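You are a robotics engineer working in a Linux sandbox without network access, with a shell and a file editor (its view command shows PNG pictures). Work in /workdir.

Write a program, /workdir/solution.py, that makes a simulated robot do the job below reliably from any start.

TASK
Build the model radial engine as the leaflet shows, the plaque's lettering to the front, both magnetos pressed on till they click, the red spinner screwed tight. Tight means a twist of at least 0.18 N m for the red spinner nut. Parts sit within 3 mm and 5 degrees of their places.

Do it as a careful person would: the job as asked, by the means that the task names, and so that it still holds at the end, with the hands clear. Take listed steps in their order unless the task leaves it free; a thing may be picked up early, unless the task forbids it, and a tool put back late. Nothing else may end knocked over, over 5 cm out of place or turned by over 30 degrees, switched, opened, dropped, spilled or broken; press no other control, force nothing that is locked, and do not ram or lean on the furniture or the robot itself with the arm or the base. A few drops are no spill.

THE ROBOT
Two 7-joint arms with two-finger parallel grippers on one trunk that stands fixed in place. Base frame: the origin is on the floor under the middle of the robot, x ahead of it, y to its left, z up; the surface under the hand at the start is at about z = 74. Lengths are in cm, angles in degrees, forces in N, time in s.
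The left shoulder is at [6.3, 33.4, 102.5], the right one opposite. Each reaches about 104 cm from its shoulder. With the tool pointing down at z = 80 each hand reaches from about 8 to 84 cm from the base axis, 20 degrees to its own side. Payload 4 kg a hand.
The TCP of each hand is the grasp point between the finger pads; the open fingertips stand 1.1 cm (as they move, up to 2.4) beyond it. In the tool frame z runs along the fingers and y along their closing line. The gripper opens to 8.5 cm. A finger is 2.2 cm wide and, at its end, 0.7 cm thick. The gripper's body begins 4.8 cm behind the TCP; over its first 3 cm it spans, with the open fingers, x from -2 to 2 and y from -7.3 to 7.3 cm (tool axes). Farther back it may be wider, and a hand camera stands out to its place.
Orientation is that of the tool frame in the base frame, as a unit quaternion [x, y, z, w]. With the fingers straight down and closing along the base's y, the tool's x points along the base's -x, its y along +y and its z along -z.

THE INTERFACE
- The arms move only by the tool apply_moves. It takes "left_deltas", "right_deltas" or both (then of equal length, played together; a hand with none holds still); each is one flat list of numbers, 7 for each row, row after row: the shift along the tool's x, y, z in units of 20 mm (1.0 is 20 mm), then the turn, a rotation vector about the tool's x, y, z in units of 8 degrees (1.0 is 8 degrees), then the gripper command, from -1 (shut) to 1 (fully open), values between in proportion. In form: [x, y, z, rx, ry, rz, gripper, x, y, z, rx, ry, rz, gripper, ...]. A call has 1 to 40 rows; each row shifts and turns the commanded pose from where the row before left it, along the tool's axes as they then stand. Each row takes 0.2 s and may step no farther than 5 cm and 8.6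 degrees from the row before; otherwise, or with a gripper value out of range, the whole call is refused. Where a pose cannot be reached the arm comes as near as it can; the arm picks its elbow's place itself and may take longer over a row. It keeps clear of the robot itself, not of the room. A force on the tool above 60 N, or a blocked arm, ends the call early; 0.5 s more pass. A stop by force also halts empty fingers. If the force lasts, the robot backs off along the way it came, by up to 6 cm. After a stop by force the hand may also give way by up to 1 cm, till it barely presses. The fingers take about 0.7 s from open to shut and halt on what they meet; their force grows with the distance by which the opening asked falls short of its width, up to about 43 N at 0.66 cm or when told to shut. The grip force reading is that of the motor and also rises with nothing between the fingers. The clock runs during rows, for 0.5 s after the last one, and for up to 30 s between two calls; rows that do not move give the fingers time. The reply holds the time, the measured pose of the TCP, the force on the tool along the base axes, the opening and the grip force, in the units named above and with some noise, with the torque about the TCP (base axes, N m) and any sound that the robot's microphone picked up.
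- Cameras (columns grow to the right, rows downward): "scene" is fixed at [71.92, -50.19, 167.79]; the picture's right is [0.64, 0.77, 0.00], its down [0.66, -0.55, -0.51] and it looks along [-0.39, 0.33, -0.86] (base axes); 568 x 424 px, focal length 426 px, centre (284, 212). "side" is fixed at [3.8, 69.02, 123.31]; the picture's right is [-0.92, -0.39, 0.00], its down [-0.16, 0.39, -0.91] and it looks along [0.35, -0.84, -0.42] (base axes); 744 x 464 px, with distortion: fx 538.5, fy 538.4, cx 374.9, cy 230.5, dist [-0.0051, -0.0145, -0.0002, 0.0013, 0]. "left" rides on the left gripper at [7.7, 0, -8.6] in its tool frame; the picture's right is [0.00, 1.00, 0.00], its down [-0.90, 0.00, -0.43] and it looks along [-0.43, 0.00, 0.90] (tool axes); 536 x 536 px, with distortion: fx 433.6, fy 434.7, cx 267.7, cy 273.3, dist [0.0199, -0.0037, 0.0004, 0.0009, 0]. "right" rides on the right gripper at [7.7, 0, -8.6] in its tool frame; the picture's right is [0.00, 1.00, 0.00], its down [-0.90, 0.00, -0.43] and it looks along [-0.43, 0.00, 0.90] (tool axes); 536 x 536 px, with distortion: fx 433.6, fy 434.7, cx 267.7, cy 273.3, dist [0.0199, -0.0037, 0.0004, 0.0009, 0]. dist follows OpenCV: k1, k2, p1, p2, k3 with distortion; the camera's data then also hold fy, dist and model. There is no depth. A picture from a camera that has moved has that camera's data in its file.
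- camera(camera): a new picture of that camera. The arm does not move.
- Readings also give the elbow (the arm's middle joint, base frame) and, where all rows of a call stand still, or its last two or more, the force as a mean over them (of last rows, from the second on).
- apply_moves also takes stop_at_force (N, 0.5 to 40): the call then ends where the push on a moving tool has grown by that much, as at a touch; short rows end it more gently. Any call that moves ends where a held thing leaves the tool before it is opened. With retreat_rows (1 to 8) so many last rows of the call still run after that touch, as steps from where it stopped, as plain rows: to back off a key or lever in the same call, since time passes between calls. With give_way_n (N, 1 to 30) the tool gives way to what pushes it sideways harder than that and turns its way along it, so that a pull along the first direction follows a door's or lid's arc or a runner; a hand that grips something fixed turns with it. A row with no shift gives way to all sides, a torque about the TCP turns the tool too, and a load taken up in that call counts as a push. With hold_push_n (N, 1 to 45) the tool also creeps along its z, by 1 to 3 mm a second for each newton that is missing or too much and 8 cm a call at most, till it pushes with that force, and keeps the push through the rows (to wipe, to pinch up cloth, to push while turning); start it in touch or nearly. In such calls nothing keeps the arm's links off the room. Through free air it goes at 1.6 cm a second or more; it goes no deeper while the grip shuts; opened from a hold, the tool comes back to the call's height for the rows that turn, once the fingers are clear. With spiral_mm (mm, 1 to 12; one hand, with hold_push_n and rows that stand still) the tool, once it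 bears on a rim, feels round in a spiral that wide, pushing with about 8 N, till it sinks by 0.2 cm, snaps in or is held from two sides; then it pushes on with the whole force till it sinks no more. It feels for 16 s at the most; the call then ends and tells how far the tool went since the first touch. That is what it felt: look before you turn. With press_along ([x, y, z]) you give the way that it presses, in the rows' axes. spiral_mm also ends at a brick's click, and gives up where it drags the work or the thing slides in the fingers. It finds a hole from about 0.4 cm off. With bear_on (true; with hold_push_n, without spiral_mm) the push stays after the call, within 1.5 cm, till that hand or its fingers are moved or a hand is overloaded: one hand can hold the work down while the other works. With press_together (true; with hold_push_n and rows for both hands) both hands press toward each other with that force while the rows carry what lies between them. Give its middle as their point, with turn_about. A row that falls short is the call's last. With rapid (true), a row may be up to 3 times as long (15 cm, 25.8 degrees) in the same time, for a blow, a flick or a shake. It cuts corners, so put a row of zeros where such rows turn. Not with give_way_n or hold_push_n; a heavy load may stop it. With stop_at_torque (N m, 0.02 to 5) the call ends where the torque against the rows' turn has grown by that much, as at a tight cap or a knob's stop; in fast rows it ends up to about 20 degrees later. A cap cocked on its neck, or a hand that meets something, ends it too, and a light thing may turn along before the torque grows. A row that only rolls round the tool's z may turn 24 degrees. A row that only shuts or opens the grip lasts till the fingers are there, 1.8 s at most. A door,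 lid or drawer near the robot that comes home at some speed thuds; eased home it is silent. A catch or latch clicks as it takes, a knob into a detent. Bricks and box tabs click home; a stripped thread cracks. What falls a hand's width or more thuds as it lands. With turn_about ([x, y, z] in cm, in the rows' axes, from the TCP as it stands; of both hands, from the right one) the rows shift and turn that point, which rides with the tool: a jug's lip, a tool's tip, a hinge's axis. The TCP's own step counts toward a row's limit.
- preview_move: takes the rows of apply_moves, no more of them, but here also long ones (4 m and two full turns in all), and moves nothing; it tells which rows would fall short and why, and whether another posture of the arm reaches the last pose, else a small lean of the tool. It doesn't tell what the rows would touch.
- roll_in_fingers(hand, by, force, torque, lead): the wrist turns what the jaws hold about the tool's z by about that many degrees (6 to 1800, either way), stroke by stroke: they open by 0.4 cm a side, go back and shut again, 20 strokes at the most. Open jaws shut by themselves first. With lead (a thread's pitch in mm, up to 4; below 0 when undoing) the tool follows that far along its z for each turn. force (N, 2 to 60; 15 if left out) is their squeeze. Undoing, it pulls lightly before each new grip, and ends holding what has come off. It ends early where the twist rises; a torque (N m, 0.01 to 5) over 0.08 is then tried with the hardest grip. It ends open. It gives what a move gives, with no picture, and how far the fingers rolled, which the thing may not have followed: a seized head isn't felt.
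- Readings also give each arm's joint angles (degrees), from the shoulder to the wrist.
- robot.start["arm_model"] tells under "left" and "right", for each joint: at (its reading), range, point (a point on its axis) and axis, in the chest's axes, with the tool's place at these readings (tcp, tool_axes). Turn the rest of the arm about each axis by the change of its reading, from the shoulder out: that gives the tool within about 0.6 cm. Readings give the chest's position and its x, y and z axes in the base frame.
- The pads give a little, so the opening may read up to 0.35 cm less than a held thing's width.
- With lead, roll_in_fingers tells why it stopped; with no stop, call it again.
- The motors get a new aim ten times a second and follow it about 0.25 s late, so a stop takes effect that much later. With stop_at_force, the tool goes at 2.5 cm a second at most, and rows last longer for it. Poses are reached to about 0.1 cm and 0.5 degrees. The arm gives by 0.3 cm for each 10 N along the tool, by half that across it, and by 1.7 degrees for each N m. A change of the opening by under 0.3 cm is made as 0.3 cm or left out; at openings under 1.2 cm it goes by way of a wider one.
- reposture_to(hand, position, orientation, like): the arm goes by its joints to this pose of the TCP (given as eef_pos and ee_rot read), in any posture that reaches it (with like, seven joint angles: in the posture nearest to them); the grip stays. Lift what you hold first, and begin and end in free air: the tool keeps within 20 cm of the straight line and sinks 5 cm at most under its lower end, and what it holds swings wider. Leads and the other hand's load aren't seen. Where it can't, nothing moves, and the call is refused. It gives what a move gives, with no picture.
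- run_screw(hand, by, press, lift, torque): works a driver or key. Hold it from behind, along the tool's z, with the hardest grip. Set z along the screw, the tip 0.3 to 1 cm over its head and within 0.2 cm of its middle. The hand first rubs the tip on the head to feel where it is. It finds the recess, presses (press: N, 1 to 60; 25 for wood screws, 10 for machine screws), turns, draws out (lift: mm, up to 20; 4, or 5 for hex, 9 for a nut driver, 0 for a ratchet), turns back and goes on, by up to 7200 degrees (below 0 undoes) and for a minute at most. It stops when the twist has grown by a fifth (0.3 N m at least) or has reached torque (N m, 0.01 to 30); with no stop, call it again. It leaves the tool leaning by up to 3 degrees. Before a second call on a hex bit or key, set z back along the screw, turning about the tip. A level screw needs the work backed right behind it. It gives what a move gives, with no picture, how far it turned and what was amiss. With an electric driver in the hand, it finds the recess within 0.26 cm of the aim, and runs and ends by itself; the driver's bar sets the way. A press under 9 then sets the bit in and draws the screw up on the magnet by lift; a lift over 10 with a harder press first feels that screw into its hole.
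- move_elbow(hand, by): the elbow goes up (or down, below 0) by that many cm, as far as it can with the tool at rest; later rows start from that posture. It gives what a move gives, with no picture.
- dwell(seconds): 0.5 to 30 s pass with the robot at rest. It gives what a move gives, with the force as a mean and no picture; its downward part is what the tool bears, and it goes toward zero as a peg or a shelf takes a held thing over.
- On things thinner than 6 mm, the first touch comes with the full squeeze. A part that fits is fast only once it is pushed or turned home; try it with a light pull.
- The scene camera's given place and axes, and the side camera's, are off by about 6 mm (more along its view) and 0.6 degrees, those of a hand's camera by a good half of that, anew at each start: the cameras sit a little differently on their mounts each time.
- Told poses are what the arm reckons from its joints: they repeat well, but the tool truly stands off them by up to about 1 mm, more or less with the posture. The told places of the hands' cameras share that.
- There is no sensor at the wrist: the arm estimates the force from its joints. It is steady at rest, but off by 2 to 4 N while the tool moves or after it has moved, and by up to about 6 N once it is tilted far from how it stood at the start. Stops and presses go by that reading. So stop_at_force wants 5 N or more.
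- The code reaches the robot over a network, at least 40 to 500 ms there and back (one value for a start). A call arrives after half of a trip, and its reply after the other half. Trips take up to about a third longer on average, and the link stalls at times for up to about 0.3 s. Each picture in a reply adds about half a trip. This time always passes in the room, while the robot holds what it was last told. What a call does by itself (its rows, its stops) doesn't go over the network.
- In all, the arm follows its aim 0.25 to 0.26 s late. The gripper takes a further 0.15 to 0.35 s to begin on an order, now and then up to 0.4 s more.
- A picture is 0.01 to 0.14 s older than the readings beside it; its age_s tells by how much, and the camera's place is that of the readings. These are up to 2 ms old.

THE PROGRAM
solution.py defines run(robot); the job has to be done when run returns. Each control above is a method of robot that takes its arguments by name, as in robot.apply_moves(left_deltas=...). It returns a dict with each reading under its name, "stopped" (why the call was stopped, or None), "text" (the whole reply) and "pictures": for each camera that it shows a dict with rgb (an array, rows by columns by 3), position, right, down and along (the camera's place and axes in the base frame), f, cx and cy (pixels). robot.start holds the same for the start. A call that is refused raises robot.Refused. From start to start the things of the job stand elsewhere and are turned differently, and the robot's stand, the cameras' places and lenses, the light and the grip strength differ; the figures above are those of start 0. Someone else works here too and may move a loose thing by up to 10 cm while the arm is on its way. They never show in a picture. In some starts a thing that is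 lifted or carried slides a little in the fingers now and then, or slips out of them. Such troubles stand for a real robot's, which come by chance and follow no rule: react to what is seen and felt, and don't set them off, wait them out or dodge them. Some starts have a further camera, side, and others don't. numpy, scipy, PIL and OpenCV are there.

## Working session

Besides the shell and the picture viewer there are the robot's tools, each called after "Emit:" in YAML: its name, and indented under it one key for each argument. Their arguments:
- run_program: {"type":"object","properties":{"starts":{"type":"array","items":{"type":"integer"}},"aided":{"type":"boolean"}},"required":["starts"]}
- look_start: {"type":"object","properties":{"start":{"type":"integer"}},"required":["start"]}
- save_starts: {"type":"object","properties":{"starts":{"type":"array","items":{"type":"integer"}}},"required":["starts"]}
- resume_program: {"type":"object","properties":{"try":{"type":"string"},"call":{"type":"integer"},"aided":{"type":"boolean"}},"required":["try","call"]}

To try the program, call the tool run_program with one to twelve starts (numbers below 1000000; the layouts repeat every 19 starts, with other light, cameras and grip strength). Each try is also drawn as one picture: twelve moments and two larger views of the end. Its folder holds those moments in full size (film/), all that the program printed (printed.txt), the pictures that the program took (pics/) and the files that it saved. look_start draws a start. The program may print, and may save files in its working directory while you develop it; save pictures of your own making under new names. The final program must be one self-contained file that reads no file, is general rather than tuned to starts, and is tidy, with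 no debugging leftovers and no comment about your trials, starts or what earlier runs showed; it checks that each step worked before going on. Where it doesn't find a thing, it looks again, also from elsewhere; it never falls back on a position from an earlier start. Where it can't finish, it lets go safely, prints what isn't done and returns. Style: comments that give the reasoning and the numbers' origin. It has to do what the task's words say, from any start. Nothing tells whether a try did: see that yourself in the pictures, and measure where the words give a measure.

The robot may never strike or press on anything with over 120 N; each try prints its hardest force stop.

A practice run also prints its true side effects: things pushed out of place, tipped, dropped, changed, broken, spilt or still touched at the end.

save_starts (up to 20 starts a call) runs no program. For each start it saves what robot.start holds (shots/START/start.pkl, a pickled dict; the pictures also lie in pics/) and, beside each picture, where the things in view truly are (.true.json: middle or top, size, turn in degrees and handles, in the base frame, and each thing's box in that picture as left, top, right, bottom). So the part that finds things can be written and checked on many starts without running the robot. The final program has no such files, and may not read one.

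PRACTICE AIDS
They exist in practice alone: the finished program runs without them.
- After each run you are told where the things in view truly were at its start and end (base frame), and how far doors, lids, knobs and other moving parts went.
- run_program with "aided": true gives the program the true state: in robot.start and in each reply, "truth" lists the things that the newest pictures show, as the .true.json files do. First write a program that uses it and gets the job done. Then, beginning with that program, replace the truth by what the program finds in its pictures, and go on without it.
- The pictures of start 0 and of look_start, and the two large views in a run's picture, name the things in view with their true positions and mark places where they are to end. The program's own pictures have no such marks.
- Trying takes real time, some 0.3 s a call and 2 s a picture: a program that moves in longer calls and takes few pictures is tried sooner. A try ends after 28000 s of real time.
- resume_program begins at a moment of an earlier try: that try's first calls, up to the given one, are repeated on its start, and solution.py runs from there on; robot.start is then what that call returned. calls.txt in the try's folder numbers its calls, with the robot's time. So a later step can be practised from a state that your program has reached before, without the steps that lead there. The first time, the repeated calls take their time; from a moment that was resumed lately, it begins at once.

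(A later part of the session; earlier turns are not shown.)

```bash
cd /workdir; ls; cat build.sh; wc -l src/*.py; ls runs | tail -20
```

```text
build.sh
pics
runs
shots
solution.py
src
start0
v
#!/bin/sh
cd /workdir; cat src/p[0-9]*.py $1 > solution.py
    38 src/base0.py
    55 src/base1.py
    89 src/dev.py
    66 src/exp1.py
    17 src/exp2.py
    69 src/exp3.py
    66 src/exp4.py
    63 src/exp5.py
    56 src/exph.py
   120 src/log.py
   267 src/p10_geo.py
   253 src/p20_parts.py
   209 src/p30_view.py
   301 src/p40_find.py
   184 src/p50_hand.py
   230 src/p60_plan.py
   610 src/p70_job.py
    31 src/util.py
  2724 total
022_start63
023_start1903
023_start1907
023_start1908
023_start1909
023_start1914
023_start1915
023_start1917
024_start1910
024_start1911
024_start1912
024_start1913
024_start1916
024_start1918
025_start1900
025_start1904
025_start1909
025_start1911
025_start1914
025_start1918
```

```bash
cd /workdir; cat src/p70_job.py
```

```text
# ---------------------------------------------------------------------------
# The job
# ---------------------------------------------------------------------------

# How far above its seat a part first meets the engine; the others meet it at the shaft's tip.
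ENTRIES = {"plaque": 0.7, "cylinder": 2.6, "magneto": 0.9}
CHAMFER = 0.55  # a part that has missed its opening may still get this far past its entry
THREAD_PITCH = 1.25  # mm, that of the 8 mm shaft
TIGHT = 0.3  # N m: well over the 0.18 asked for, and under the 0.45 at which the pads slip on the spinner
FASTENED = ("magneto", "spinner")  # the other parts go home by their weight
PLAIN = 0.022  # the plaque's back varies by 0.01 of its brightness, its lettered face by 0.05 or more
BOTH_LINES, TOP_LINE = 1.0, 1.9  # the heights on the plaque at which its two lines of lettering begin


def nudges(name):
    """Where to feel for an opening that a part has missed, in its seat's frame. Openings take it from 0.15 cm off."""
    twice_as_seen = np.zeros((2, 3))
    if name == "cylinder":
        return np.r_[twice_as_seen, np.outer((0.15, -0.15, 0.3, -0.3), X), np.outer((0.25, -0.25), Y)]
    step = 0.1 if name == "plaque" else 0.14
    return np.r_[twice_as_seen, step * flat([0, 180, 60, 240, 120, 300]), 2 * step * flat(np.arange(0, 360, 36))]


def turned_over(name, T):
    """The pose at which a part fills the same room upside down."""
    return T @ pose(2 * SHAPES[name].middle, rot(X * 180))


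def levelled(name, T):
    """The same pose of a round part with its x level, and of a plain washer with its higher face as the top."""
    if name in ("thrust collar", "hub plate") and T[2, 2] < 0:
        T = turned_over(name, T)
    return T @ turn(UP * (bearing(T[2]) - 90)) if name in ROUND else T


def in_place(name, T, home):
    """Within the task's 3 mm and 5 degrees, less a little for the error of measuring."""
    return apart(T, home) < 0.27 and (angle(T[:3, 2], UP) if name in ROUND else norm(rotvec(inv(home) @ T))) < 4.2


def lettering(T, views, low):
    """How strongly the plaque's face is patterned from this height up; PLAIN if no view faces it."""
    face = apply(T, grid([0.15], span(-2, 2, 0.04), span(low, 2.2, 0.1))).reshape(101, -1, 3)

    def facing(view):
        return unit(view.camera[:3, 3] - T[:3, 3]) @ T[:3, 0]
    view = max(views, key=facing)
    if facing(view) < 0.2:
        return PLAIN
    grey = sample(view.tone, view.project(face)[0]).mean(-1)
    return np.std(grey / ndimage.uniform_filter1d(grey + 1, 15, axis=0))


def as_it_reads(T, views):
    """Of the poses that give the plaque this outline, the one that its lettering bears out."""
    T = max(T, T @ turn(UP * 180), key=lambda way: lettering(way, views, BOTH_LINES))
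    if angle(T[:3, 2], UP) > 45:  # once it has fallen over, either long edge may be its top
        T = max(T, turned_over("plaque", T), key=lambda way: max(PLAIN, lettering(way, views, TOP_LINE)))
    return T


def follow_slide(part, view):
    """Correct the pose of a part that may have slid or swung between the pads."""
    T, middle, down = part.T, part.middle, -part.T[:3, 2]
    if not view.shows(view.project(apply(view.tool, middle))[0]):
        return

    def best(guesses, slack, odds):
        return best_fit(part.shape, guesses, [view], slack, (9, 7, 5, 4, 3, 2, 2), held=True,
                        likely=lambda other: odds - 0.1 * apart(other, T) - 0.004 * norm(rotvec(other @ inv(T))))
    slid = [shifted(T, down * slide) for slide in span(-0.4, 1, 0.2)]
    swung = [pose(UP * 1.8) @ turn(Y * a) @ pose(-UP * 1.8) @ T for a in (-24, -17, -11, -6, 6, 11, 17, 24)]
    found = max(best(slid, (0.02, 0.02, 0.02, 0.2, 0.1, 0.5), 1),
                best(swung, (0.03, 0.02, 0.03, 0.2, 2, 0.5), 0.8), key=merit)
    if found.score < 0.8 * SURE:
        return
    # A picture places it to 0.2 mm across the line of sight, but only to 4 mm along it. So weigh
    # the picture against what is to be expected: that it stays within 0.5 mm, or slides down.
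    moved, sight = apply(found.T, part.shape.middle) - middle, unit(middle - CAMERA[:3, 3])
    sunk = (moved - sight * (moved @ sight)) @ down > 0
    expected = 0.05 ** 2 * np.eye(3) + 0.25 ** 2 * np.outer(down, down) * sunk
    twist = rotvec(found.T @ inv(T))
    twist *= max(0, 1 - (5 / part.shape.radius / (norm(twist) + 1e-6)) ** 2)  # turns of under 1 mm at its rim are noise
    expected += np.radians(norm(twist)) ** 2 * np.eye(3)
    moved = expected @ np.linalg.solve(expected + 0.02 ** 2 * np.eye(3) + 0.4 ** 2 * np.outer(sight, sight), moved)
    part.T = pose(middle + moved, rot(twist)) @ pose(-middle) @ T


class Job:
    def __init__(self, robot):
        self.robot = robot
        self.hands = [Hand(robot, side) for side in ("left", "right")]
        self.hand = self.hands[0]  # the one at work; the other is parked
        self.bench = None
        self.doing = None  # the plan for the part in the hand

    def use(self, hand):
        """Let this hand work, with the other one out of its way."""
        if hand is not self.hand:
            self.hand.park()
            self.hand = hand

    def nearest_hand(self, place):
        return min(self.hands, key=lambda hand: norm(hand.shoulder - place))

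    # ----- Looking

    def look_at(self, place, distance, count=2):
        """Pictures from a quarter turn apart round a place, from farther off if the hand needs that for room."""
        hand, body = self.hand, hand_points(8.5, 8.5)
        twists = np.arange(count) * 90.0
        twists += np.clip(hand.sign * hand.joints[6] - twists.mean(), -145, 145 - twists[-1])  # of the last joint
        twists = sorted(twists, reverse=bool(hand.sign * hand.joints[6] > twists.mean()))

        def tool(twist):
            return hand.eased(viewpoint(place, distance, bearing(place - hand.shoulder) + 180 - twist))

        def room(twist):
            things = [self.bench.stand, *self.bench.fixtures]
            return min(thing.distance(apply(tool(twist), body) + UP * up).min() for thing in things for up in (0, 4, 8))
        while min(map(room, span(twists[0], twists[-1], 15))) < 1.5:
            distance += 2.5
        hand.travel(tool(twists[0]), gap=8.5)
        views = [self.picture()]
        for twist in twists[1:]:
            hand.go(tool(twist))
            views.append(self.picture())
        return views

    def picture(self):
        """A picture from the hand at work. What it carries is measured in it, and then masked."""
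        view, part = self.hand.picture(), self.hand.carried
        if part:
            hull = apply(view.tool, part.hull)
            if part.name != "plaque":  # the lines of its lettering would be taken for its edges
                follow_slide(part, *self.bench.unobstructed([view], hull[:, 2].max()))
            view.mask(hull, 4)
        return view

    def sweep(self, hand):
        """Pictures of the hand's half of the bench. From 43 cm up each spans 53 cm, so they overlap by half."""
        self.use(hand)
        views = []
        for x, y, slant in ((34, 39, 5), (60, 39, 22), (60, 12, 22), (34, 12, 5)):
            target = np.array([x, y * hand.sign, BENCH + 1])
            yaw = bearing(target - hand.shoulder) + 30 * hand.sign
            hand.travel(hand.eased(viewpoint(target, 43 / np.cos(np.radians(slant)), yaw, slant)))
            views.append(self.picture())
        return views

    def find_stand(self, views=None):
        """Roughly, from these pictures or from new ones."""
        stand, hand = self.bench.stand, self.hand
        for attempt in range(4):
            if views is None and attempt < 3 and stand.T is not None:
                yaw = bearing(stand.T[:3, 3] - hand.shoulder) + hand.sign * (40 + 60 * attempt)
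                hand.travel(hand.eased(viewpoint(stand.T[:3, 3] + flat(yaw) * 11 * bool(hand.carried), 48, yaw, 15)))
                views = [self.picture()]
            elif views is None:
                views = [view for other in ([hand] if hand.carried else self.hands) for view in self.sweep(other)]
                self.use(hand)
            fits, views = self.bench.find_big("stand", stand.shape, views, 1), None
            if fits and fits[0].score > SURE:
                stand.T = fits[0].T
                return
        raise Trouble("the stand is not to be seen")

    def calibrate(self, hand):
        """Fit the stand and the camera's mount together to four pictures from all round."""
        self.use(hand)
        stand = self.bench.stand
        looks = (30, 30, 25, 4), (130, 15, 24, -4), (215, 0, 23, 4), (300, 25, 25, -4)
        for attempt in range(4):
            views, top = [], apply(stand.T, UP * 11)
            for around, slant, distance, aside in looks:
                yaw = bearing(top - hand.shoulder) + hand.sign * (around + 7 * attempt)
                hand.travel(hand.eased(viewpoint(top + aside * flat(yaw + 90), distance + 3 * attempt, yaw, slant)))
                views.append(self.picture())
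            hand.mount.error = np.eye(4)
            # At this distance the errors of the mount and of the rough place add up to some 40 px.
            found = fit(STAND, stand.T, views, (1, 1, 0.03, 1e-3, 1e-3, 5), np.geomspace(45, 1.8, 24), calibrate=True)
            if min(fit(STAND, found.T, [view], FIXED, [2]).score for view in views) > SURE:
                stand.T = found.T
                return
            hand.mount.error = np.eye(4)
            self.find_stand()
        raise Trouble("the %s camera could not be calibrated" % hand.side)

    def survey(self):
        """Find the stand, calibrate both cameras on it, then find the boards and the parts."""
        left, right = self.hands
        right.park()
        views = self.sweep(left) + self.sweep(right)
        for hand in self.hands:
            hand.mount.white = bench_colour([view for view in views if view.mount is hand.mount])
        self.bench = bench = Bench(front_edge(views))
        self.find_stand(views)
        self.calibrate(right)
        self.calibrate(left)
        for found in bench.find_big("board", SHAPES["board"], views, 3):
            if found.score > SURE and all(apart(found.T, board.T) > 20 for board in bench.boards):
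                bench.boards.append(Thing("board", found.T))
        if not bench.boards:
            raise Trouble("the kit is not to be seen")
        for board in sorted(bench.boards, key=lambda board: board.T[1, 3]):
            self.use(self.nearest_hand(board.middle))
            views += self.look_at(board.middle, 33, 4)
        bench.find_fixtures(views)
        bench.find_missing(views, 2)
        bench.fixtures += [Thing("rails", thing.T, RAILS) for thing in bench.loose if thing.name == "plaque"]

    def look_around(self, place):
        """Look for missing parts within about 20 cm of a place: twice as far as someone else may move one."""
        self.use(self.nearest_hand(place))
        views = self.look_at(np.array([*place[:2], BENCH]), 36, 4)
        self.bench.find_missing(views, 6)
        return views

    def hunt(self, name):
        """Look for a part over the boards and the stand, then all over the bench."""
        bench, views = self.bench, []
        self.check_stand()
        for area in [bench.stand, *bench.boards, None]:
            if area:
                views += self.look_around(area.T[:3, 3])
            else:
                bench.find_missing(views + [view for hand in self.hands for view in self.sweep(hand)], 20)
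            if not bench.missing(name):
                return
        bench.phantoms, bench.least = [], 0.75 * SURE  # next time, even a faint or once rejected match is looked at
        raise Trouble("it is not to be seen")

    def lose(self, thing):
        self.bench.loose.remove(thing)
        raise Lost("it is no longer where it was", thing.middle)

    def examine(self, thing):
        """Measure a part and its neighbours from close by."""
        bench = self.bench
        hard_to_see = thing.name == "plaque" or thing.tilt > 45 or bench.under_engine(thing)
        count = 4 if hard_to_see or thing.doubtful or thing.tried else 2
        views = bench.unobstructed(self.look_at(thing.middle, 19, count), thing.hull[:, 2].max())
        found = bench.identify(thing.name, apply(thing.T, CLUES[thing.name][1]), views, thing)
        if found.score < SURE:
            bench.phantoms.append(thing.middle)
            self.lose(thing)
        thing.T = levelled(thing.name, found.T)
        if thing.tilt < 14:
            # A slight tilt is more often a flaw of the fit than real: try it upright about its foot, middle and top.
            axis, half = thing.T[:3, 2], thing.shape.half[2]
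            righted = [shifted(turned(thing.T, swing(axis, UP)), (axis - UP) * k * half) for k in range(3)]
            upright = best_fit(thing.shape, righted, views, (1, 1, 0.3, 1e-3, 1e-3, 20))
            if upright.score > (0.8 if thing.tilt < 6 else 0.93) * found.score:
                thing.T = upright.T
        if thing.name == "plaque":
            thing.T = as_it_reads(thing.T, views)
            for rails in bench.fixtures:
                rails.T = thing.T if apart(rails.T, thing.T) < 1 else rails.T
        for other in bench.loose:
            seeing = bench.seeing(other.middle, 2, views)
            if other is not thing and len(seeing) > 1:
                found = best_fit(other.shape, [other.T], seeing)
                if found.score > 1.3 * SURE:
                    other.T = found.T
        return views

    def overview(self, yaw):
        """A picture with the camera nearly over the shaft, in which the fingers hide little of the stand."""
        place = self.bench.stand.T[:3, 3] + 4.5 * flat(yaw)
        self.hand.travel(self.hand.raised(pose(place, attitude(yaw))))
        return self.picture()

    def measure_stand(self, views):
        """Tells whether the stand is still about where it was."""
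        stand = self.bench.stand

        def fitted(T):
            return fit(stand.shape, T, views, (1, 1, 0.02, 1e-3, 1e-3, 5), (12, 9, 6, 4, 3, 2, 2))
        found = fitted(stand.T)
        if found.score < 1.5 * SURE:
            found = max([found, *(fitted(shifted(stand.T, 1.2 * flat(a))) for a in range(0, 360, 45))], key=merit)
        if found.score > 1.25 * SURE:
            stand.T = found.T
        return found.score > 1.25 * SURE

    def check_stand(self):
        """See whether the stand has been moved, and if so where to."""
        for _ in range(3):
            if self.measure_stand([self.overview(bearing(self.bench.stand.T[:3, 3]))]):
                return
            self.find_stand()

    def propeller_twist(self, view):
        """How far the fitted propeller has turned: from this picture or, if that leaves a doubt, a proper look."""
        def measured(views, angles):
            home = self.bench.stand.T @ SEATS["propeller"][0]
            poses = [turned(home, UP * a) for a in angles]
            found = best_fit(SHAPES["propeller"], poses, views, (0.02, 0.02, 0.02, 0.01, 0.01, 10))
< truncated lines 301-324 >
        thing.tried.append(tool())
        hand.travel(shifted(tool(), UP * 3 + plan.aside), shifted(tool(), UP * 3), gap=opening(plan.width))
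        # It may have been moved while the hand was on its way.
        view = self.bench.unobstructed([self.picture()], thing.hull[:, 2].max())[0]
        found = fit(thing.shape, thing.T, [view], (0.1, 0.1, 0.02, 1, 1, 2))
        if found.score < 0.6 * SURE * thing.shape.crispness and found.size > 25:
            self.lose(thing)
        thing.T = fit(thing.shape, thing.T, [view, view] + views, (0.1, 0.1, 0.005, 0.1, 0.1, 2)).T
        if hand.feel(shifted(tool(), UP * 2.7), tool(), step=0.4) and apart(hand.T, tool()) > 0.25:
            raise Trouble("a finger landed on something")
        hand.command = -1.0
        hand.play(hand.still(4))
        if not -min(0.4, plan.width / 2) < hand.gap - plan.width < 0.18:  # the pads give by up to 0.35 cm
            raise Trouble("the fingers shut to %.1f cm" % hand.gap)
        held = inv(hand.T) @ thing.T @ plan.spin
        held[1, 3] = plan.held[1, 3]  # the pads centre it
        way = way_in(self.bench, thing, hand.T, plan.width) or [UP * 3, UP * 3 + plan.aside]
        self.bench.loose.remove(thing)
        hand.carried, hand.load = Thing(thing.name, held), hand.gap
        hand.go(*(shifted(hand.T, step) for step in [UP * 0.5, *way]), step=1.6)

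    def let_go(self):
        hand = self.hand
        hand.open_to(opening(hand.gap))
        hand.go(shifted(hand.T, UP * 3), step=1)

    def set_down(self, goal):
        """Lower the carried part until it touches the ground at this pose, and leave it there."""
        hand, part = self.hand, self.hand.carried
        hand.travel(shifted(goal, UP * 3) @ inv(part.T))
        self.picture()
        hand.feel(shifted(goal, UP) @ inv(part.T), shifted(goal, -UP * 0.1) @ inv(part.T), step=0.3)
        self.bench.loose.append(Thing(part.name, hand.T @ part.T))
        self.let_go()

    def bring(self):
        """Carry the part over the stand and measure that. Returns its goal in the stand's frame, and the picture."""
        bench, part = self.bench, self.hand.carried
        for _ in range(4):
            goal = inv(bench.stand.T) @ self.doing.goal
            view = self.overview(yaw_and_lean(self.doing.goal @ inv(part.T))[0])
            if self.measure_stand([view]):
                self.doing = self.doing._replace(goal=bench.stand.T @ goal)
                return goal, view
            self.find_stand()
            plan = redirect(bench, self.doing, seat_goals(bench, part.name))
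            if not plan:
                raise Trouble("the stand has been moved, and this grip no longer suits it")
            self.doing = plan
        raise Trouble("the stand cannot be measured")

    def insert(self):
        """Lower the carried part onto its seat, feeling for the opening. Returns its goal in the stand's frame."""
        hand, part, stand = self.hand, self.hand.carried, self.bench.stand
        entry = ENTRIES.get(part.name, SHAFT_TOP - self.doing.seat[2, 3])

        def tool(height, twist=0):
            return stand.T @ goal @ pose(nudge + UP * height, rot(UP * twist)) @ inv(part.T)

        def height():
            return (hand.T @ part.T - stand.T @ goal)[2, 3]

        def lower(rim, aside=np.eye(4)):
            """Slowly past this height, so that a miss is a light touch. Returns the height reached."""
            hand.feel(tool(height()) @ aside, tool(rim + 0.45) @ aside)
            hand.feel(tool(max(rim - 0.8, -0.1)) @ aside, step=0.07, force=TOUCH - 1)
            return height()

        def gone_in():
            # The spinner sinks just 0.28 cm before its thread bears, and a slide in the fingers can hide
            # the 0.7 cm of the plaque or the 0.9 of a magneto. So compare these with a sure miss.
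            if part.name == "spinner" or misses and entry < 1:
                rim = lower(entry, pose([0.33, 0.38, 0]))
                hand.go(shifted(hand.T, UP))
                return lower(rim) < rim - (0.15 if part.name == "spinner" else 0.35)
            rim = entry - 1.5 * (part.name == "front cover")  # which is hollow that deep
            if lower(rim) < rim - CHAMFER and part.name == "cylinder":
                self.picture()  # caught on the rim, it may swing in the fingers before the arm feels it
            return height() < rim - CHAMFER and angle((hand.T @ part.T)[:3, 2], UP) < 6

        def came_to_rest():
            """Down the rest of the way; tells whether something bears the part."""
            for twist in (0, 2.5, -2.5, 5, -5, 8, -8):
                if twist:  # the cover's holes have missed the studs
                    hand.go(tool(height() + 0.2), tool(height() + 0.2, twist))
                if height() > 0.6:
                    hand.feel(tool(0.5, twist), step=0.25)
                touched = hand.feel(tool(-0.7, twist), step=0.1)
                if height() < 0.7 or part.name != "front cover":
                    return touched
            raise Trouble("it does not go over the studs")
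        misses = 0
        for nudge in nudges(part.name):
            if misses % 4 == 0:
                goal, overview = self.bring()
                hand.travel(tool(entry + 1.2))
            self.measure_stand([self.picture(), overview])
            if angle(part.T[:3, 2], self.doing.held[:3, 2]) > 9:
                raise Trouble("it has swung in the fingers")
            if not gone_in():
                misses += 1
            elif part.name not in ("magneto", "spinner") and not came_to_rest():
                misses = 0  # nothing bears it: the stand has been moved
            elif part.name == "cylinder" and height() > 0.7:
                raise Trouble("it binds in its slot")  # whereas on the shaft, a part slides home once it is let go
            else:
                return goal
            hand.go(shifted(hand.T, UP * max(1.2, entry + 0.6 - height())), step=1)
        raise Trouble("it does not go in")

    def press_home(self):
        """A magneto snaps onto its stud at about 10 N; push fits take up to 24 N."""
        for force in (12, 24):
            self.hand.feel(shifted(self.hand.T, -UP * 1.5), step=0.1, force=force)
            if "snap" in self.hand.heard:
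                return
        raise Trouble("it does not click")

    def straighten_propeller(self, twist):
        """Fingers that close round a blade, where it is widest, turn it to their middle from 20 degrees off."""
        hand = self.hand
        for aim in span(twist, 0, 20)[1:]:
            hub = self.bench.stand.T @ SEATS["propeller"][0] @ turn(UP * aim)
            tools = [pose([0, y, 1.2], attitude(yaw)) for y in (-6.5, 6.5) for yaw in (-90, 90)]
            hand.travel(hand.eased(min((hub @ tool for tool in tools), key=hand.strain)), gap=8.5)
            hand.close_slowly(2.3)
            hand.open_to(4)

    def screw(self, seat):
        """Run the spinner down its thread until the wrist feels the full twist, and see that it is home."""
        hand, shape, stand = self.hand, self.hand.carried.shape, self.bench.stand
        above = (hand.T @ hand.carried.T - stand.T @ seat)[2, 3]
        grip, torque, tight = shifted(hand.T, -stand.T[:3, 3]), TIGHT, False
        hand.carried = None
        for _ in range(12):
            way = -1 if tight else 1  # back it off if it is tight too soon, or on a crooked propeller
            reply = hand.read(self.robot.roll_in_fingers(
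                hand=hand.side, by=840 if way > 0 else -360, force=15, lead=way * THREAD_PITCH, torque=torque))
            hand.command, tight = hand.gap / 4.25 - 1, way > 0 and "rose to the torque" in reply["text"]
            home, view = stand.T @ seat, self.picture()
            poses = [shifted(home, UP * z) for z in (above, max(above - 0.29 * way, 0))]  # 840 degrees make 0.29 cm
            above = (best_fit(shape, poses, [view], (0.02, 0.02, 0.5, 0.01, 0.01, 0.01), (4, 3, 2, 2)).T - home)[2, 3]
            twist = self.propeller_twist(view)
            if tight and above < 0.25 and abs(twist) < 4:
                hand.go(shifted(hand.T, UP * 4), step=1)
                return
            if not tight and abs(twist) > 2.5:
                self.straighten_propeller(twist)
            if not tight and above < 0.05:
                torque = 0.8 * TIGHT  # weak fingers may slip before they feel the full twist
            # The fingertips sink by up to 0.36 cm in one go; on the hub plate they would drag the propeller round.
            grip[2, 3] = seat[2, 3] + fingertip(2.8) + max(above, 0.25) + 0.4
            if apart(hand.T, view.tool) > 1:
                self.check_stand()
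                hand.travel(shifted(grip, stand.T[:3, 3]), gap=4.2)
            hand.go(shifted(grip, stand.T[:3, 3]))
        raise Trouble("it does not come tight")

    def fit_on(self):
        """Put the carried part on its seat, fasten it if it needs that, and see that it is there."""
        hand, name = self.hand, self.hand.carried.name
        hand.heard = ""
        try:
            goal = self.insert()
        except Lost as lost:
            if norm((lost.place - self.doing.goal[:3, 3])[:2]) > 6:
                raise
            print("%s: %s over its seat" % (name, lost))  # so it may have dropped into place
            self.recover()
            self.check_seated(name, inv(self.bench.stand.T) @ self.doing.goal, felt=False)
        else:
            if name == "magneto":
                self.press_home()
            if name == "spinner":
                self.screw(goal)
            else:
                self.let_go()
                self.check_seated(name, goal, felt=True)
        self.bench.fill(name, self.doing.seat)

    def check_seated(self, name, seat, felt):
        """If it was felt to go home, a glance from where the hand is; in doubt, a proper look from three sides."""
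        bench = self.bench
        part = Thing(name, bench.stand.T @ seat)
        top = part.hull[:, 2].max()
        if felt and name != "plaque":  # which one picture cannot tell from its groove
            views = bench.unobstructed([self.picture()], top)
            found = best_fit(part.shape, [part.T], views, (0.3, 0.3, 1e-3, 0.5, 0.5, 5))
            if found.score > SURE and apart(found.T, part.T) < 0.13 and in_place(name, found.T, part.T):
                return
        views = self.look_at(part.middle, 20, 3)
        self.measure_stand(views)
        home, views = bench.stand.T @ seat, bench.unobstructed(views, top)
        at_home = best_fit(part.shape, [home], views, (0.05, 0.05, 0.05, 0.3, 0.3, 0.3), (3, 2, 2)).score
        poses = [shifted(home, UP * z) for z in span(0, 3, 0.4)] + [turned(home, UP * a) for a in (-12, -6, 6, 12)]
        found = best_fit(part.shape, poses, views, (0.5, 0.5, 1, 5, 5, 20))
        # Its seat is the likeliest place, so it takes a clearly better fit elsewhere to undo the step.
        astray = found.score > 1.4 * at_home and not in_place(name, found.T, home)
        if found.score > SURE and (astray or name in FASTENED and not felt):
            bench.loose.append(Thing(name, found.T))
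            raise Trouble("it is not down on its seat")
        if max(at_home, found.score * in_place(name, found.T, home)) < (0.55 if felt else 1) * SURE:
            raise Lost("it has fallen off", part.middle)

    def step(self, name):
        """One move toward fitting a part of this kind."""
        bench = self.bench
        things = [thing for thing in reversed(bench.loose) if thing.name == name]
        things.sort(key=lambda thing: thing.tilt // 40)  # upright ones first, and of those the one seen last
        if not things:
            self.hunt(name)
            return
        # One that lies under the engine, or may really do so, comes first: each further part would hem it in more.
        urgent = [thing for thing in things if thing.doubtful or bench.under_engine(thing)]
        plan = self.plan(urgent) or self.plan(things)
        thing = plan.thing if plan else things[0]
        self.use(plan.hand if plan else self.nearest_hand(thing.middle))
        views = self.examine(thing)
        plan = self.plan([thing] if thing.name == name else things)
        if not plan:
            thing.tried, thing.doubtful = [], True
            raise Trouble("no way to grip it")
        if plan.hand is self.hand and plan.thing is thing:
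            self.pick(plan, views)
            if plan.seat is None:
                self.set_down(plan.goal)
            else:
                self.fit_on()

    def recover(self):
        """Get the hand clear and empty: what it still holds is set down on a free spot."""
        hand, bench = self.hand, self.bench
        if not hand.carried:
            hand.open_to(opening(hand.gap))
        hand.feel(hand.raised(hand.T), force=20)
        if hand.carried:
            thing = self.doing.thing
            goals = spot_goals(bench, thing, free_spots(bench, self.hands, thing), rests([0]))
            as_it_is = self.doing._replace(held=hand.carried.T)
            plan = redirect(bench, as_it_is, goals) or redirect(bench, self.doing, goals)
            self.set_down(plan.goal if plan else thing.T @ self.doing.spin)

    def fit_one(self, name):
        """Step on, and mend what goes wrong, until one more part of this kind is on its seat."""
        empty, troubles, trouble = len(self.bench.seats[name]), collections.Counter(), None
        for _ in range(16):
            try:
                if trouble:
                    self.recover()
                    self.check_stand()
                if isinstance(trouble, Lost):
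                    self.look_around(trouble.place)
                    if self.bench.missing(name):
                        self.hunt(name)
                trouble = None
                self.step(name)
            except Trouble as new:
                print("%s: %s" % (name, new))
                trouble = new
                troubles[str(new)] += 1
            if len(self.bench.seats[name]) < empty:
                return
            if troubles["it is not to be seen"] > 1 or troubles["no way to grip it"] > 3:
                break
        raise Trouble("the %s could not be fitted" % name)

    def build(self):
        self.survey()
        for name, seats in SEATS.items():
            for _ in seats:
                self.fit_one(name)


def run(robot):
    job = Job(robot)
    try:
        job.build()
        print("The engine is built.")
    except (Trouble, robot.Refused) as trouble:
        seats = job.bench.seats if job.bench else SEATS
        left_over = ", ".join("%d %s" % (len(empty), name) for name, empty in seats.items() if empty)
        print("Stopped: %s. Not fitted: %s." % (trouble, left_over))
        with contextlib.suppress(Trouble, robot.Refused):
            job.recover()
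    with contextlib.suppress(Trouble, robot.Refused):
        job.hand.park()
```

```bash
cd /workdir; sed -n 298,328p src/p70_job.py; cat src/log.py; cat /tmp/t.sh /tmp/s.sh /tmp/end.py
```

```text
            home = self.bench.stand.T @ SEATS["propeller"][0]
            poses = [turned(home, UP * a) for a in angles]
            found = best_fit(SHAPES["propeller"], poses, views, (0.02, 0.02, 0.02, 0.01, 0.01, 10))
            return rotvec(inv(home) @ found.T)[2], found.score > 0.8 * SURE
        twist, seen = measured([view], range(-8, 9, 4))
        if abs(twist) > 2.5 or not seen:
            twist, seen = measured(self.look_at(apply(self.bench.stand.T, UP * 16), 25), range(-90, 90, 4))
        return twist * seen

    # ----- Handling

    def plan(self, things):
        """Fit one of the things; failing that, put one of them, or a thing that hems it in, somewhere handier."""
        bench, hands = self.bench, self.hands
        plans = itertools.chain(
            (plan_fitting(bench, hands, thing) for thing in things),
            (plan_setting_down(bench, hands, thing) for thing in things),
            (plan_setting_down(bench, hands, other, thing) for thing in things for other in bench.loose
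             if other is not thing and other.distance(thing.hull).min() < 3))
        return next(filter(None, plans), None)

    def pick(self, plan, views):
        """Grip the plan's thing, which these views show, see that the grip has its width, and lift it."""
        hand, thing, self.doing = self.hand, plan.thing, plan

        def tool():
            return thing.T @ plan.spin @ inv(plan.held)
        thing.tried.append(tool())
        hand.travel(shifted(tool(), UP * 3 + plan.aside), shifted(tool(), UP * 3), gap=opening(plan.width))
        # It may have been moved while the hand was on its way.
        view = self.bench.unobstructed([self.picture()], thing.hull[:, 2].max())[0]


# ======== development logging (not part of the final program) ========
import json, pickle, time, os, sys, traceback
np.set_printoptions(precision=2, suppress=True, linewidth=200)
NAMES={'engine cylinder':'cylinder','brass plaque':'plaque','wooden propeller':'propeller'}
def d6(A,B):
    D=inv(A)@B; return np.r_[D[:3,3],rotvec(D)]
class Spy:
    def __init__(s,robot): s.r=robot; s.start=robot.start; s.Refused=robot.Refused; s.n=0; s.t=0; s.truth=None; s.f=open('trace.txt','w'); s.t0=time.time(); s.wait=0; s.pics=[]; s.by=collections.Counter()
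    def say(s,*a): print('%d %.0fs'%(s.n,s.t),*a,file=s.f,flush=True)
    def __getattr__(s,name):
        def call(**k):
            t0=time.time()
            try: r=getattr(s.r,name)(**k)
            except s.Refused as e: s.say('REFUSED',name,e); raise
            s.wait+=time.time()-t0; s.by[name]+=round(time.time()-t0,1)
            s.n+=1; s.t=r.get('time_s',s.t); s.truth=r.get('truth') or s.truth
            x=' | '.join(l for l in r['text'].split('\n') if l and not 'allow a turn' in l and not l.startswith(('left_','right_','chest','time_s','truth')))
            if name!='camera' and (x or name!='apply_moves'): s.say('  <',name,x.replace('; the commanded pose now lies on the row\'s line, as far along as the tool got','').replace('the force on the tool changed by as much as was asked','force')[:260])
            return r
        return call
def watch(spy,job):
    G=globals(); say=spy.say
    def wrapfit(name):
        f=G[name]
        def g(shape,T,views,*a,**k):
            r=f(shape,T,views,*a,**k); who=sys._getframe(1).f_code.co_name
            if who in ('best','fitted','pick','check_seated','screw','calibrate','examine','measured') and not (who=='examine' and not a):
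                T0=T if name=='fit' else T[0]
                say('   ',who,'%.2f/%d'%(r.score,r.size),np.r_[(r.T-T0)[:3,3],rotvec(r.T@inv(T0))] if who=='best' else d6(T0,r.T))
            return r
        G[name]=g
    wrapfit('fit'); wrapfit('best_fit')
    def after(cls,name,fn,before=None):
        f=getattr(cls,name)
        def g(self,*a,**k):
            if before: before(self,*a)
            r=f(self,*a,**k)
            if fn: fn(self,r,*a)
            return r
        setattr(cls,name,g)
    def pic(h,v):
        who=[sys._getframe(i).f_code.co_name for i in (3,4)]
        spy.pics.append(dict(n=spy.n,tag=who[0]+'/'+who[1],side=h.side,T=h.T.tolist(),gap=h.gap,truth=spy.truth,carried=h.carried and (h.carried.name,h.carried.T.tolist()),
            stand=job.bench.stand.T.tolist() if job.bench and job.bench.stand.T is not None else None)); json.dump(spy.pics,open('log.json','w'))
        say('  pic',len(spy.pics)-1,who[0])
    after(Hand,'picture',pic)
    def feel(h,r,*p):
        who=sys._getframe(2).f_code.co_name
        if who=='feel2': who=sys._getframe(3).f_code.co_name
        if r or who!='travel': say('    feel',who,r,'left',(h.T-p[-1])[:3,3],'F',h.force,'gap',h.gap)
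    after(Hand,'feel',feel)
    def trav(h,r,*p):
        if apart(h.T,p[-1])>.3 or norm(rotvec(inv(h.T)@p[-1]))>1.5: say('SHORT travel',d6(p[-1],h.T),h.joints)
    after(Hand,'travel',trav)
    def th(t): return '%s %s tilt %d'%(t.name,t.middle,t.tilt)
    def plan(j,p,things):
        if not p: return things and say('NO PLAN',[th(t) for t in things])
        a=p.thing.T@p.spin@inv(p.held); b=p.goal@inv(p.held)
        say(' plan',th(p.thing),'%s c%.1f w%.1f lean %d>%d'%(p.hand.side,p.cost,p.width,np.sign(a[2,0])*angle(a[:3,2],-UP),np.sign(b[2,0])*angle(b[:3,2],-UP)),'held',p.held[:3,3],'aside' if norm(p.aside) else '',
            'RELAY '+th(Thing(p.thing.name,p.goal)) if p.seat is None else 'seat %s'%p.seat[:2,3])
    after(Job,'plan',plan)
    seen=collections.defaultdict(list)
    def ident(b,r,name,place,views,but=None):
        if not but: seen[name].append(r)
        if but: say('    identify %.2f/%d'%(r.score,r.size),apply(r.T,but.shape.middle)-but.middle,'tilt %d'%angle(r.T[:3,2],UP),'h %.2f'%b.height(but.shape,r.T))
    after(Bench,'identify',ident)
    def miss(b,r,*a):
        say(' found',' ; '.join(n+' '+' '.join('%.2f'%f.score for f in sorted(v,key=merit,reverse=True)[:len(b.seats[n])+1]) for n,v in seen.items() if v)); seen.clear()
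    after(Bench,'find_missing',miss)
    after(Bench,'find_big',lambda b,r,name,*a:say(' big',name,['%.2f %s'%(f.score,f.T[:2,3]) for f in r]))
    after(Job,'calibrate',lambda j,r,h:say(' mount',h.side,d6(np.eye(4),h.mount.error),j.bench.stand.T[:3,3]))
    f=G['lettering']; G['lettering']=lambda *a:(say('    lettering',f(*a)),f(*a))[1]
    after(Job,'propeller_twist',lambda j,r,v:say('    twist %.1f'%r))
    after(Hand,'close_slowly',lambda h,r,g:say('    closed',h.gap,h.force))
    after(Bench,'find_fixtures',lambda b,r,v:say(' fixtures',[(t.name,t.T[:2,3]-[b.front,0]) for t in b.fixtures]))
    if FAULT:
        drop=list(FAULT)
        def dropped(j,r,plan,views):
            h=j.hand
            if h.carried.name in drop:
                drop.remove(h.carried.name); k=int(abs(spy.start['left_eef_pos'][0])*100)
                h.go(turned(shifted(h.T,UP*(k%3)+flat(k*37.)*2),flat(k*53.)*6)); h.open_to(opening(h.gap)); raise Lost('INJECTED release',h.T[:3,3])
        after(Job,'pick',dropped)
    if ONLY:
        fo=Job.fit_one; Job.fit_one=lambda j,n:fo(j,n) if n in ONLY else None
    fs=G['follow_slide']
    def slide(part,view):
        T,m=part.T,part.middle; fs(part,view); say('      slid',part.middle-m,rotvec(part.T@inv(T)))
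    G['follow_slide']=slide
    def save(j,name):
        b=j.bench; say('STEP',name,'real %d wait %d'%(time.time()-spy.t0,spy.wait))
        pickle.dump(dict(n=spy.n,front=b.front,stand=b.stand.T,boards=[t.T for t in b.boards],fix=[(t.name,t.T) for t in b.fixtures],loose=[(t.name,t.T) for t in b.loose],
            seats={n:[i for i,s in enumerate(SEATS[n]) if any(s is x for x in v)] for n,v in b.seats.items()},hand=j.hands.index(j.hand),
            mounts=[(h.mount.error,h.mount.offsets,h.mount.white,h.command) for h in j.hands]),open('state_%d.pkl'%spy.n,'wb'))
    after(Job,'step',None,save)
def restore(job,st):
    job.bench=b=Bench(st['front']); b.stand.T=st['stand']; b.boards=[Thing('board',T) for T in st['boards']]; b.fixtures=[Thing(n,T,SHAPES.get(n,RAILS)) for n,T in (f if len(f)==2 else ('rails' if f[2,3]>74.3 else 'tub',f) for f in st['fix'])]
    b.loose=[Thing(*t) for t in st['loose']]; job.hand=job.hands[st['hand']]
    for h,m in zip(job.hands,st['mounts']): h.mount.error,h.mount.offsets,h.mount.white,h.command=m
    for n in SEATS:
        for i,s in enumerate(SEATS[n]):
            if i not in st['seats'][n]: b.fill(n,s)
RESUME=None
FAULT=('plaque',)
ONLY=('plaque',)
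_run=run
def run(robot):
    spy=Spy(robot); init=Job.__init__
    def start(job,r):
        init(job,r); watch(spy,job)
        if RESUME:
            st=pickle.loads(RESUME); restore(job,st); spy.n=st['n']; job.survey=lambda:None
    Job.__init__=start
    import builtins
    globals()['print']=lambda *a,**k:(builtins.print(*a,**k) if k else (builtins.print(spy.n,*a),spy.say('PRINT',*a)))
    try: _run(spy)
    except Exception: print(traceback.format_exc()[-900:])
    spy.say('END real %d wait %d'%(time.time()-spy.t0,spy.wait),{k:int(v) for k,v in spy.by.items()},len(spy.pics),'rss',__import__('resource').getrusage(0).ru_maxrss//1000)
#!/bin/bash
# usage: t.sh run from to
awk -v a=$2 -v b=$3 '$1>=a && $1<=b' /workdir/runs/$1/trace.txt | grep -v -e 'reposture_to $' -e 'pic [0-9]* look_at' -e ' examine ' -e '^[0-9]* [0-9]*s     pick ' | sed -e 's/  */ /g' -e 's/\[ /[/g' -e 's/-0\. /0 /g' -e 's/ 0\. / 0 /g' -e 's/measure_//' -e 's/apply_moves //' -e 's/^\([0-9]*\) [0-9]*s/\1/' | cut -c1-${4:-150}
#!/bin/bash
# short story of a run
/tmp/t.sh $1 ${2:-0} ${3:-9999} 170 | grep -e ' plan ' -e 'feel lower True' -e 'came_to_rest True' -e PRINT -e ' check_seated [0-9]' -e ' found' -e identify -e 'NO PLAN' -e SHORT -e REFUSED -e heard -e 'pick True' | awk '{ if ($2=="plan") { if (prev=="identify") print } else if ($2!="identify" || substr($3,1,4)<0.33) print; prev=$2 }' | sed -e 's/ F \[.*//' -e 's/feel //' -e 's/True left//' -e 's/check_seated/chk/' | cut -c1-${4:-120}
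exec(open('/workdir/src/dev.py').read())
ims=[]
for r in sorted(glob.glob('/workdir/runs/%s_*'%sys.argv[1])):
    F=sorted(glob.glob(r+'/pics/*.png'),key=lambda f:int(f.split('/')[-1].split('_')[0]))
    im=cv2.imread(F[-1])[:,:,::-1].copy()[90:490,68:468].copy(); cv2.putText(im,r.split('_')[-1],(3,16),0,.6,(255,255,0),2); ims.append(im)
sheet(ims,4,'/workdir/v/a.png')
```

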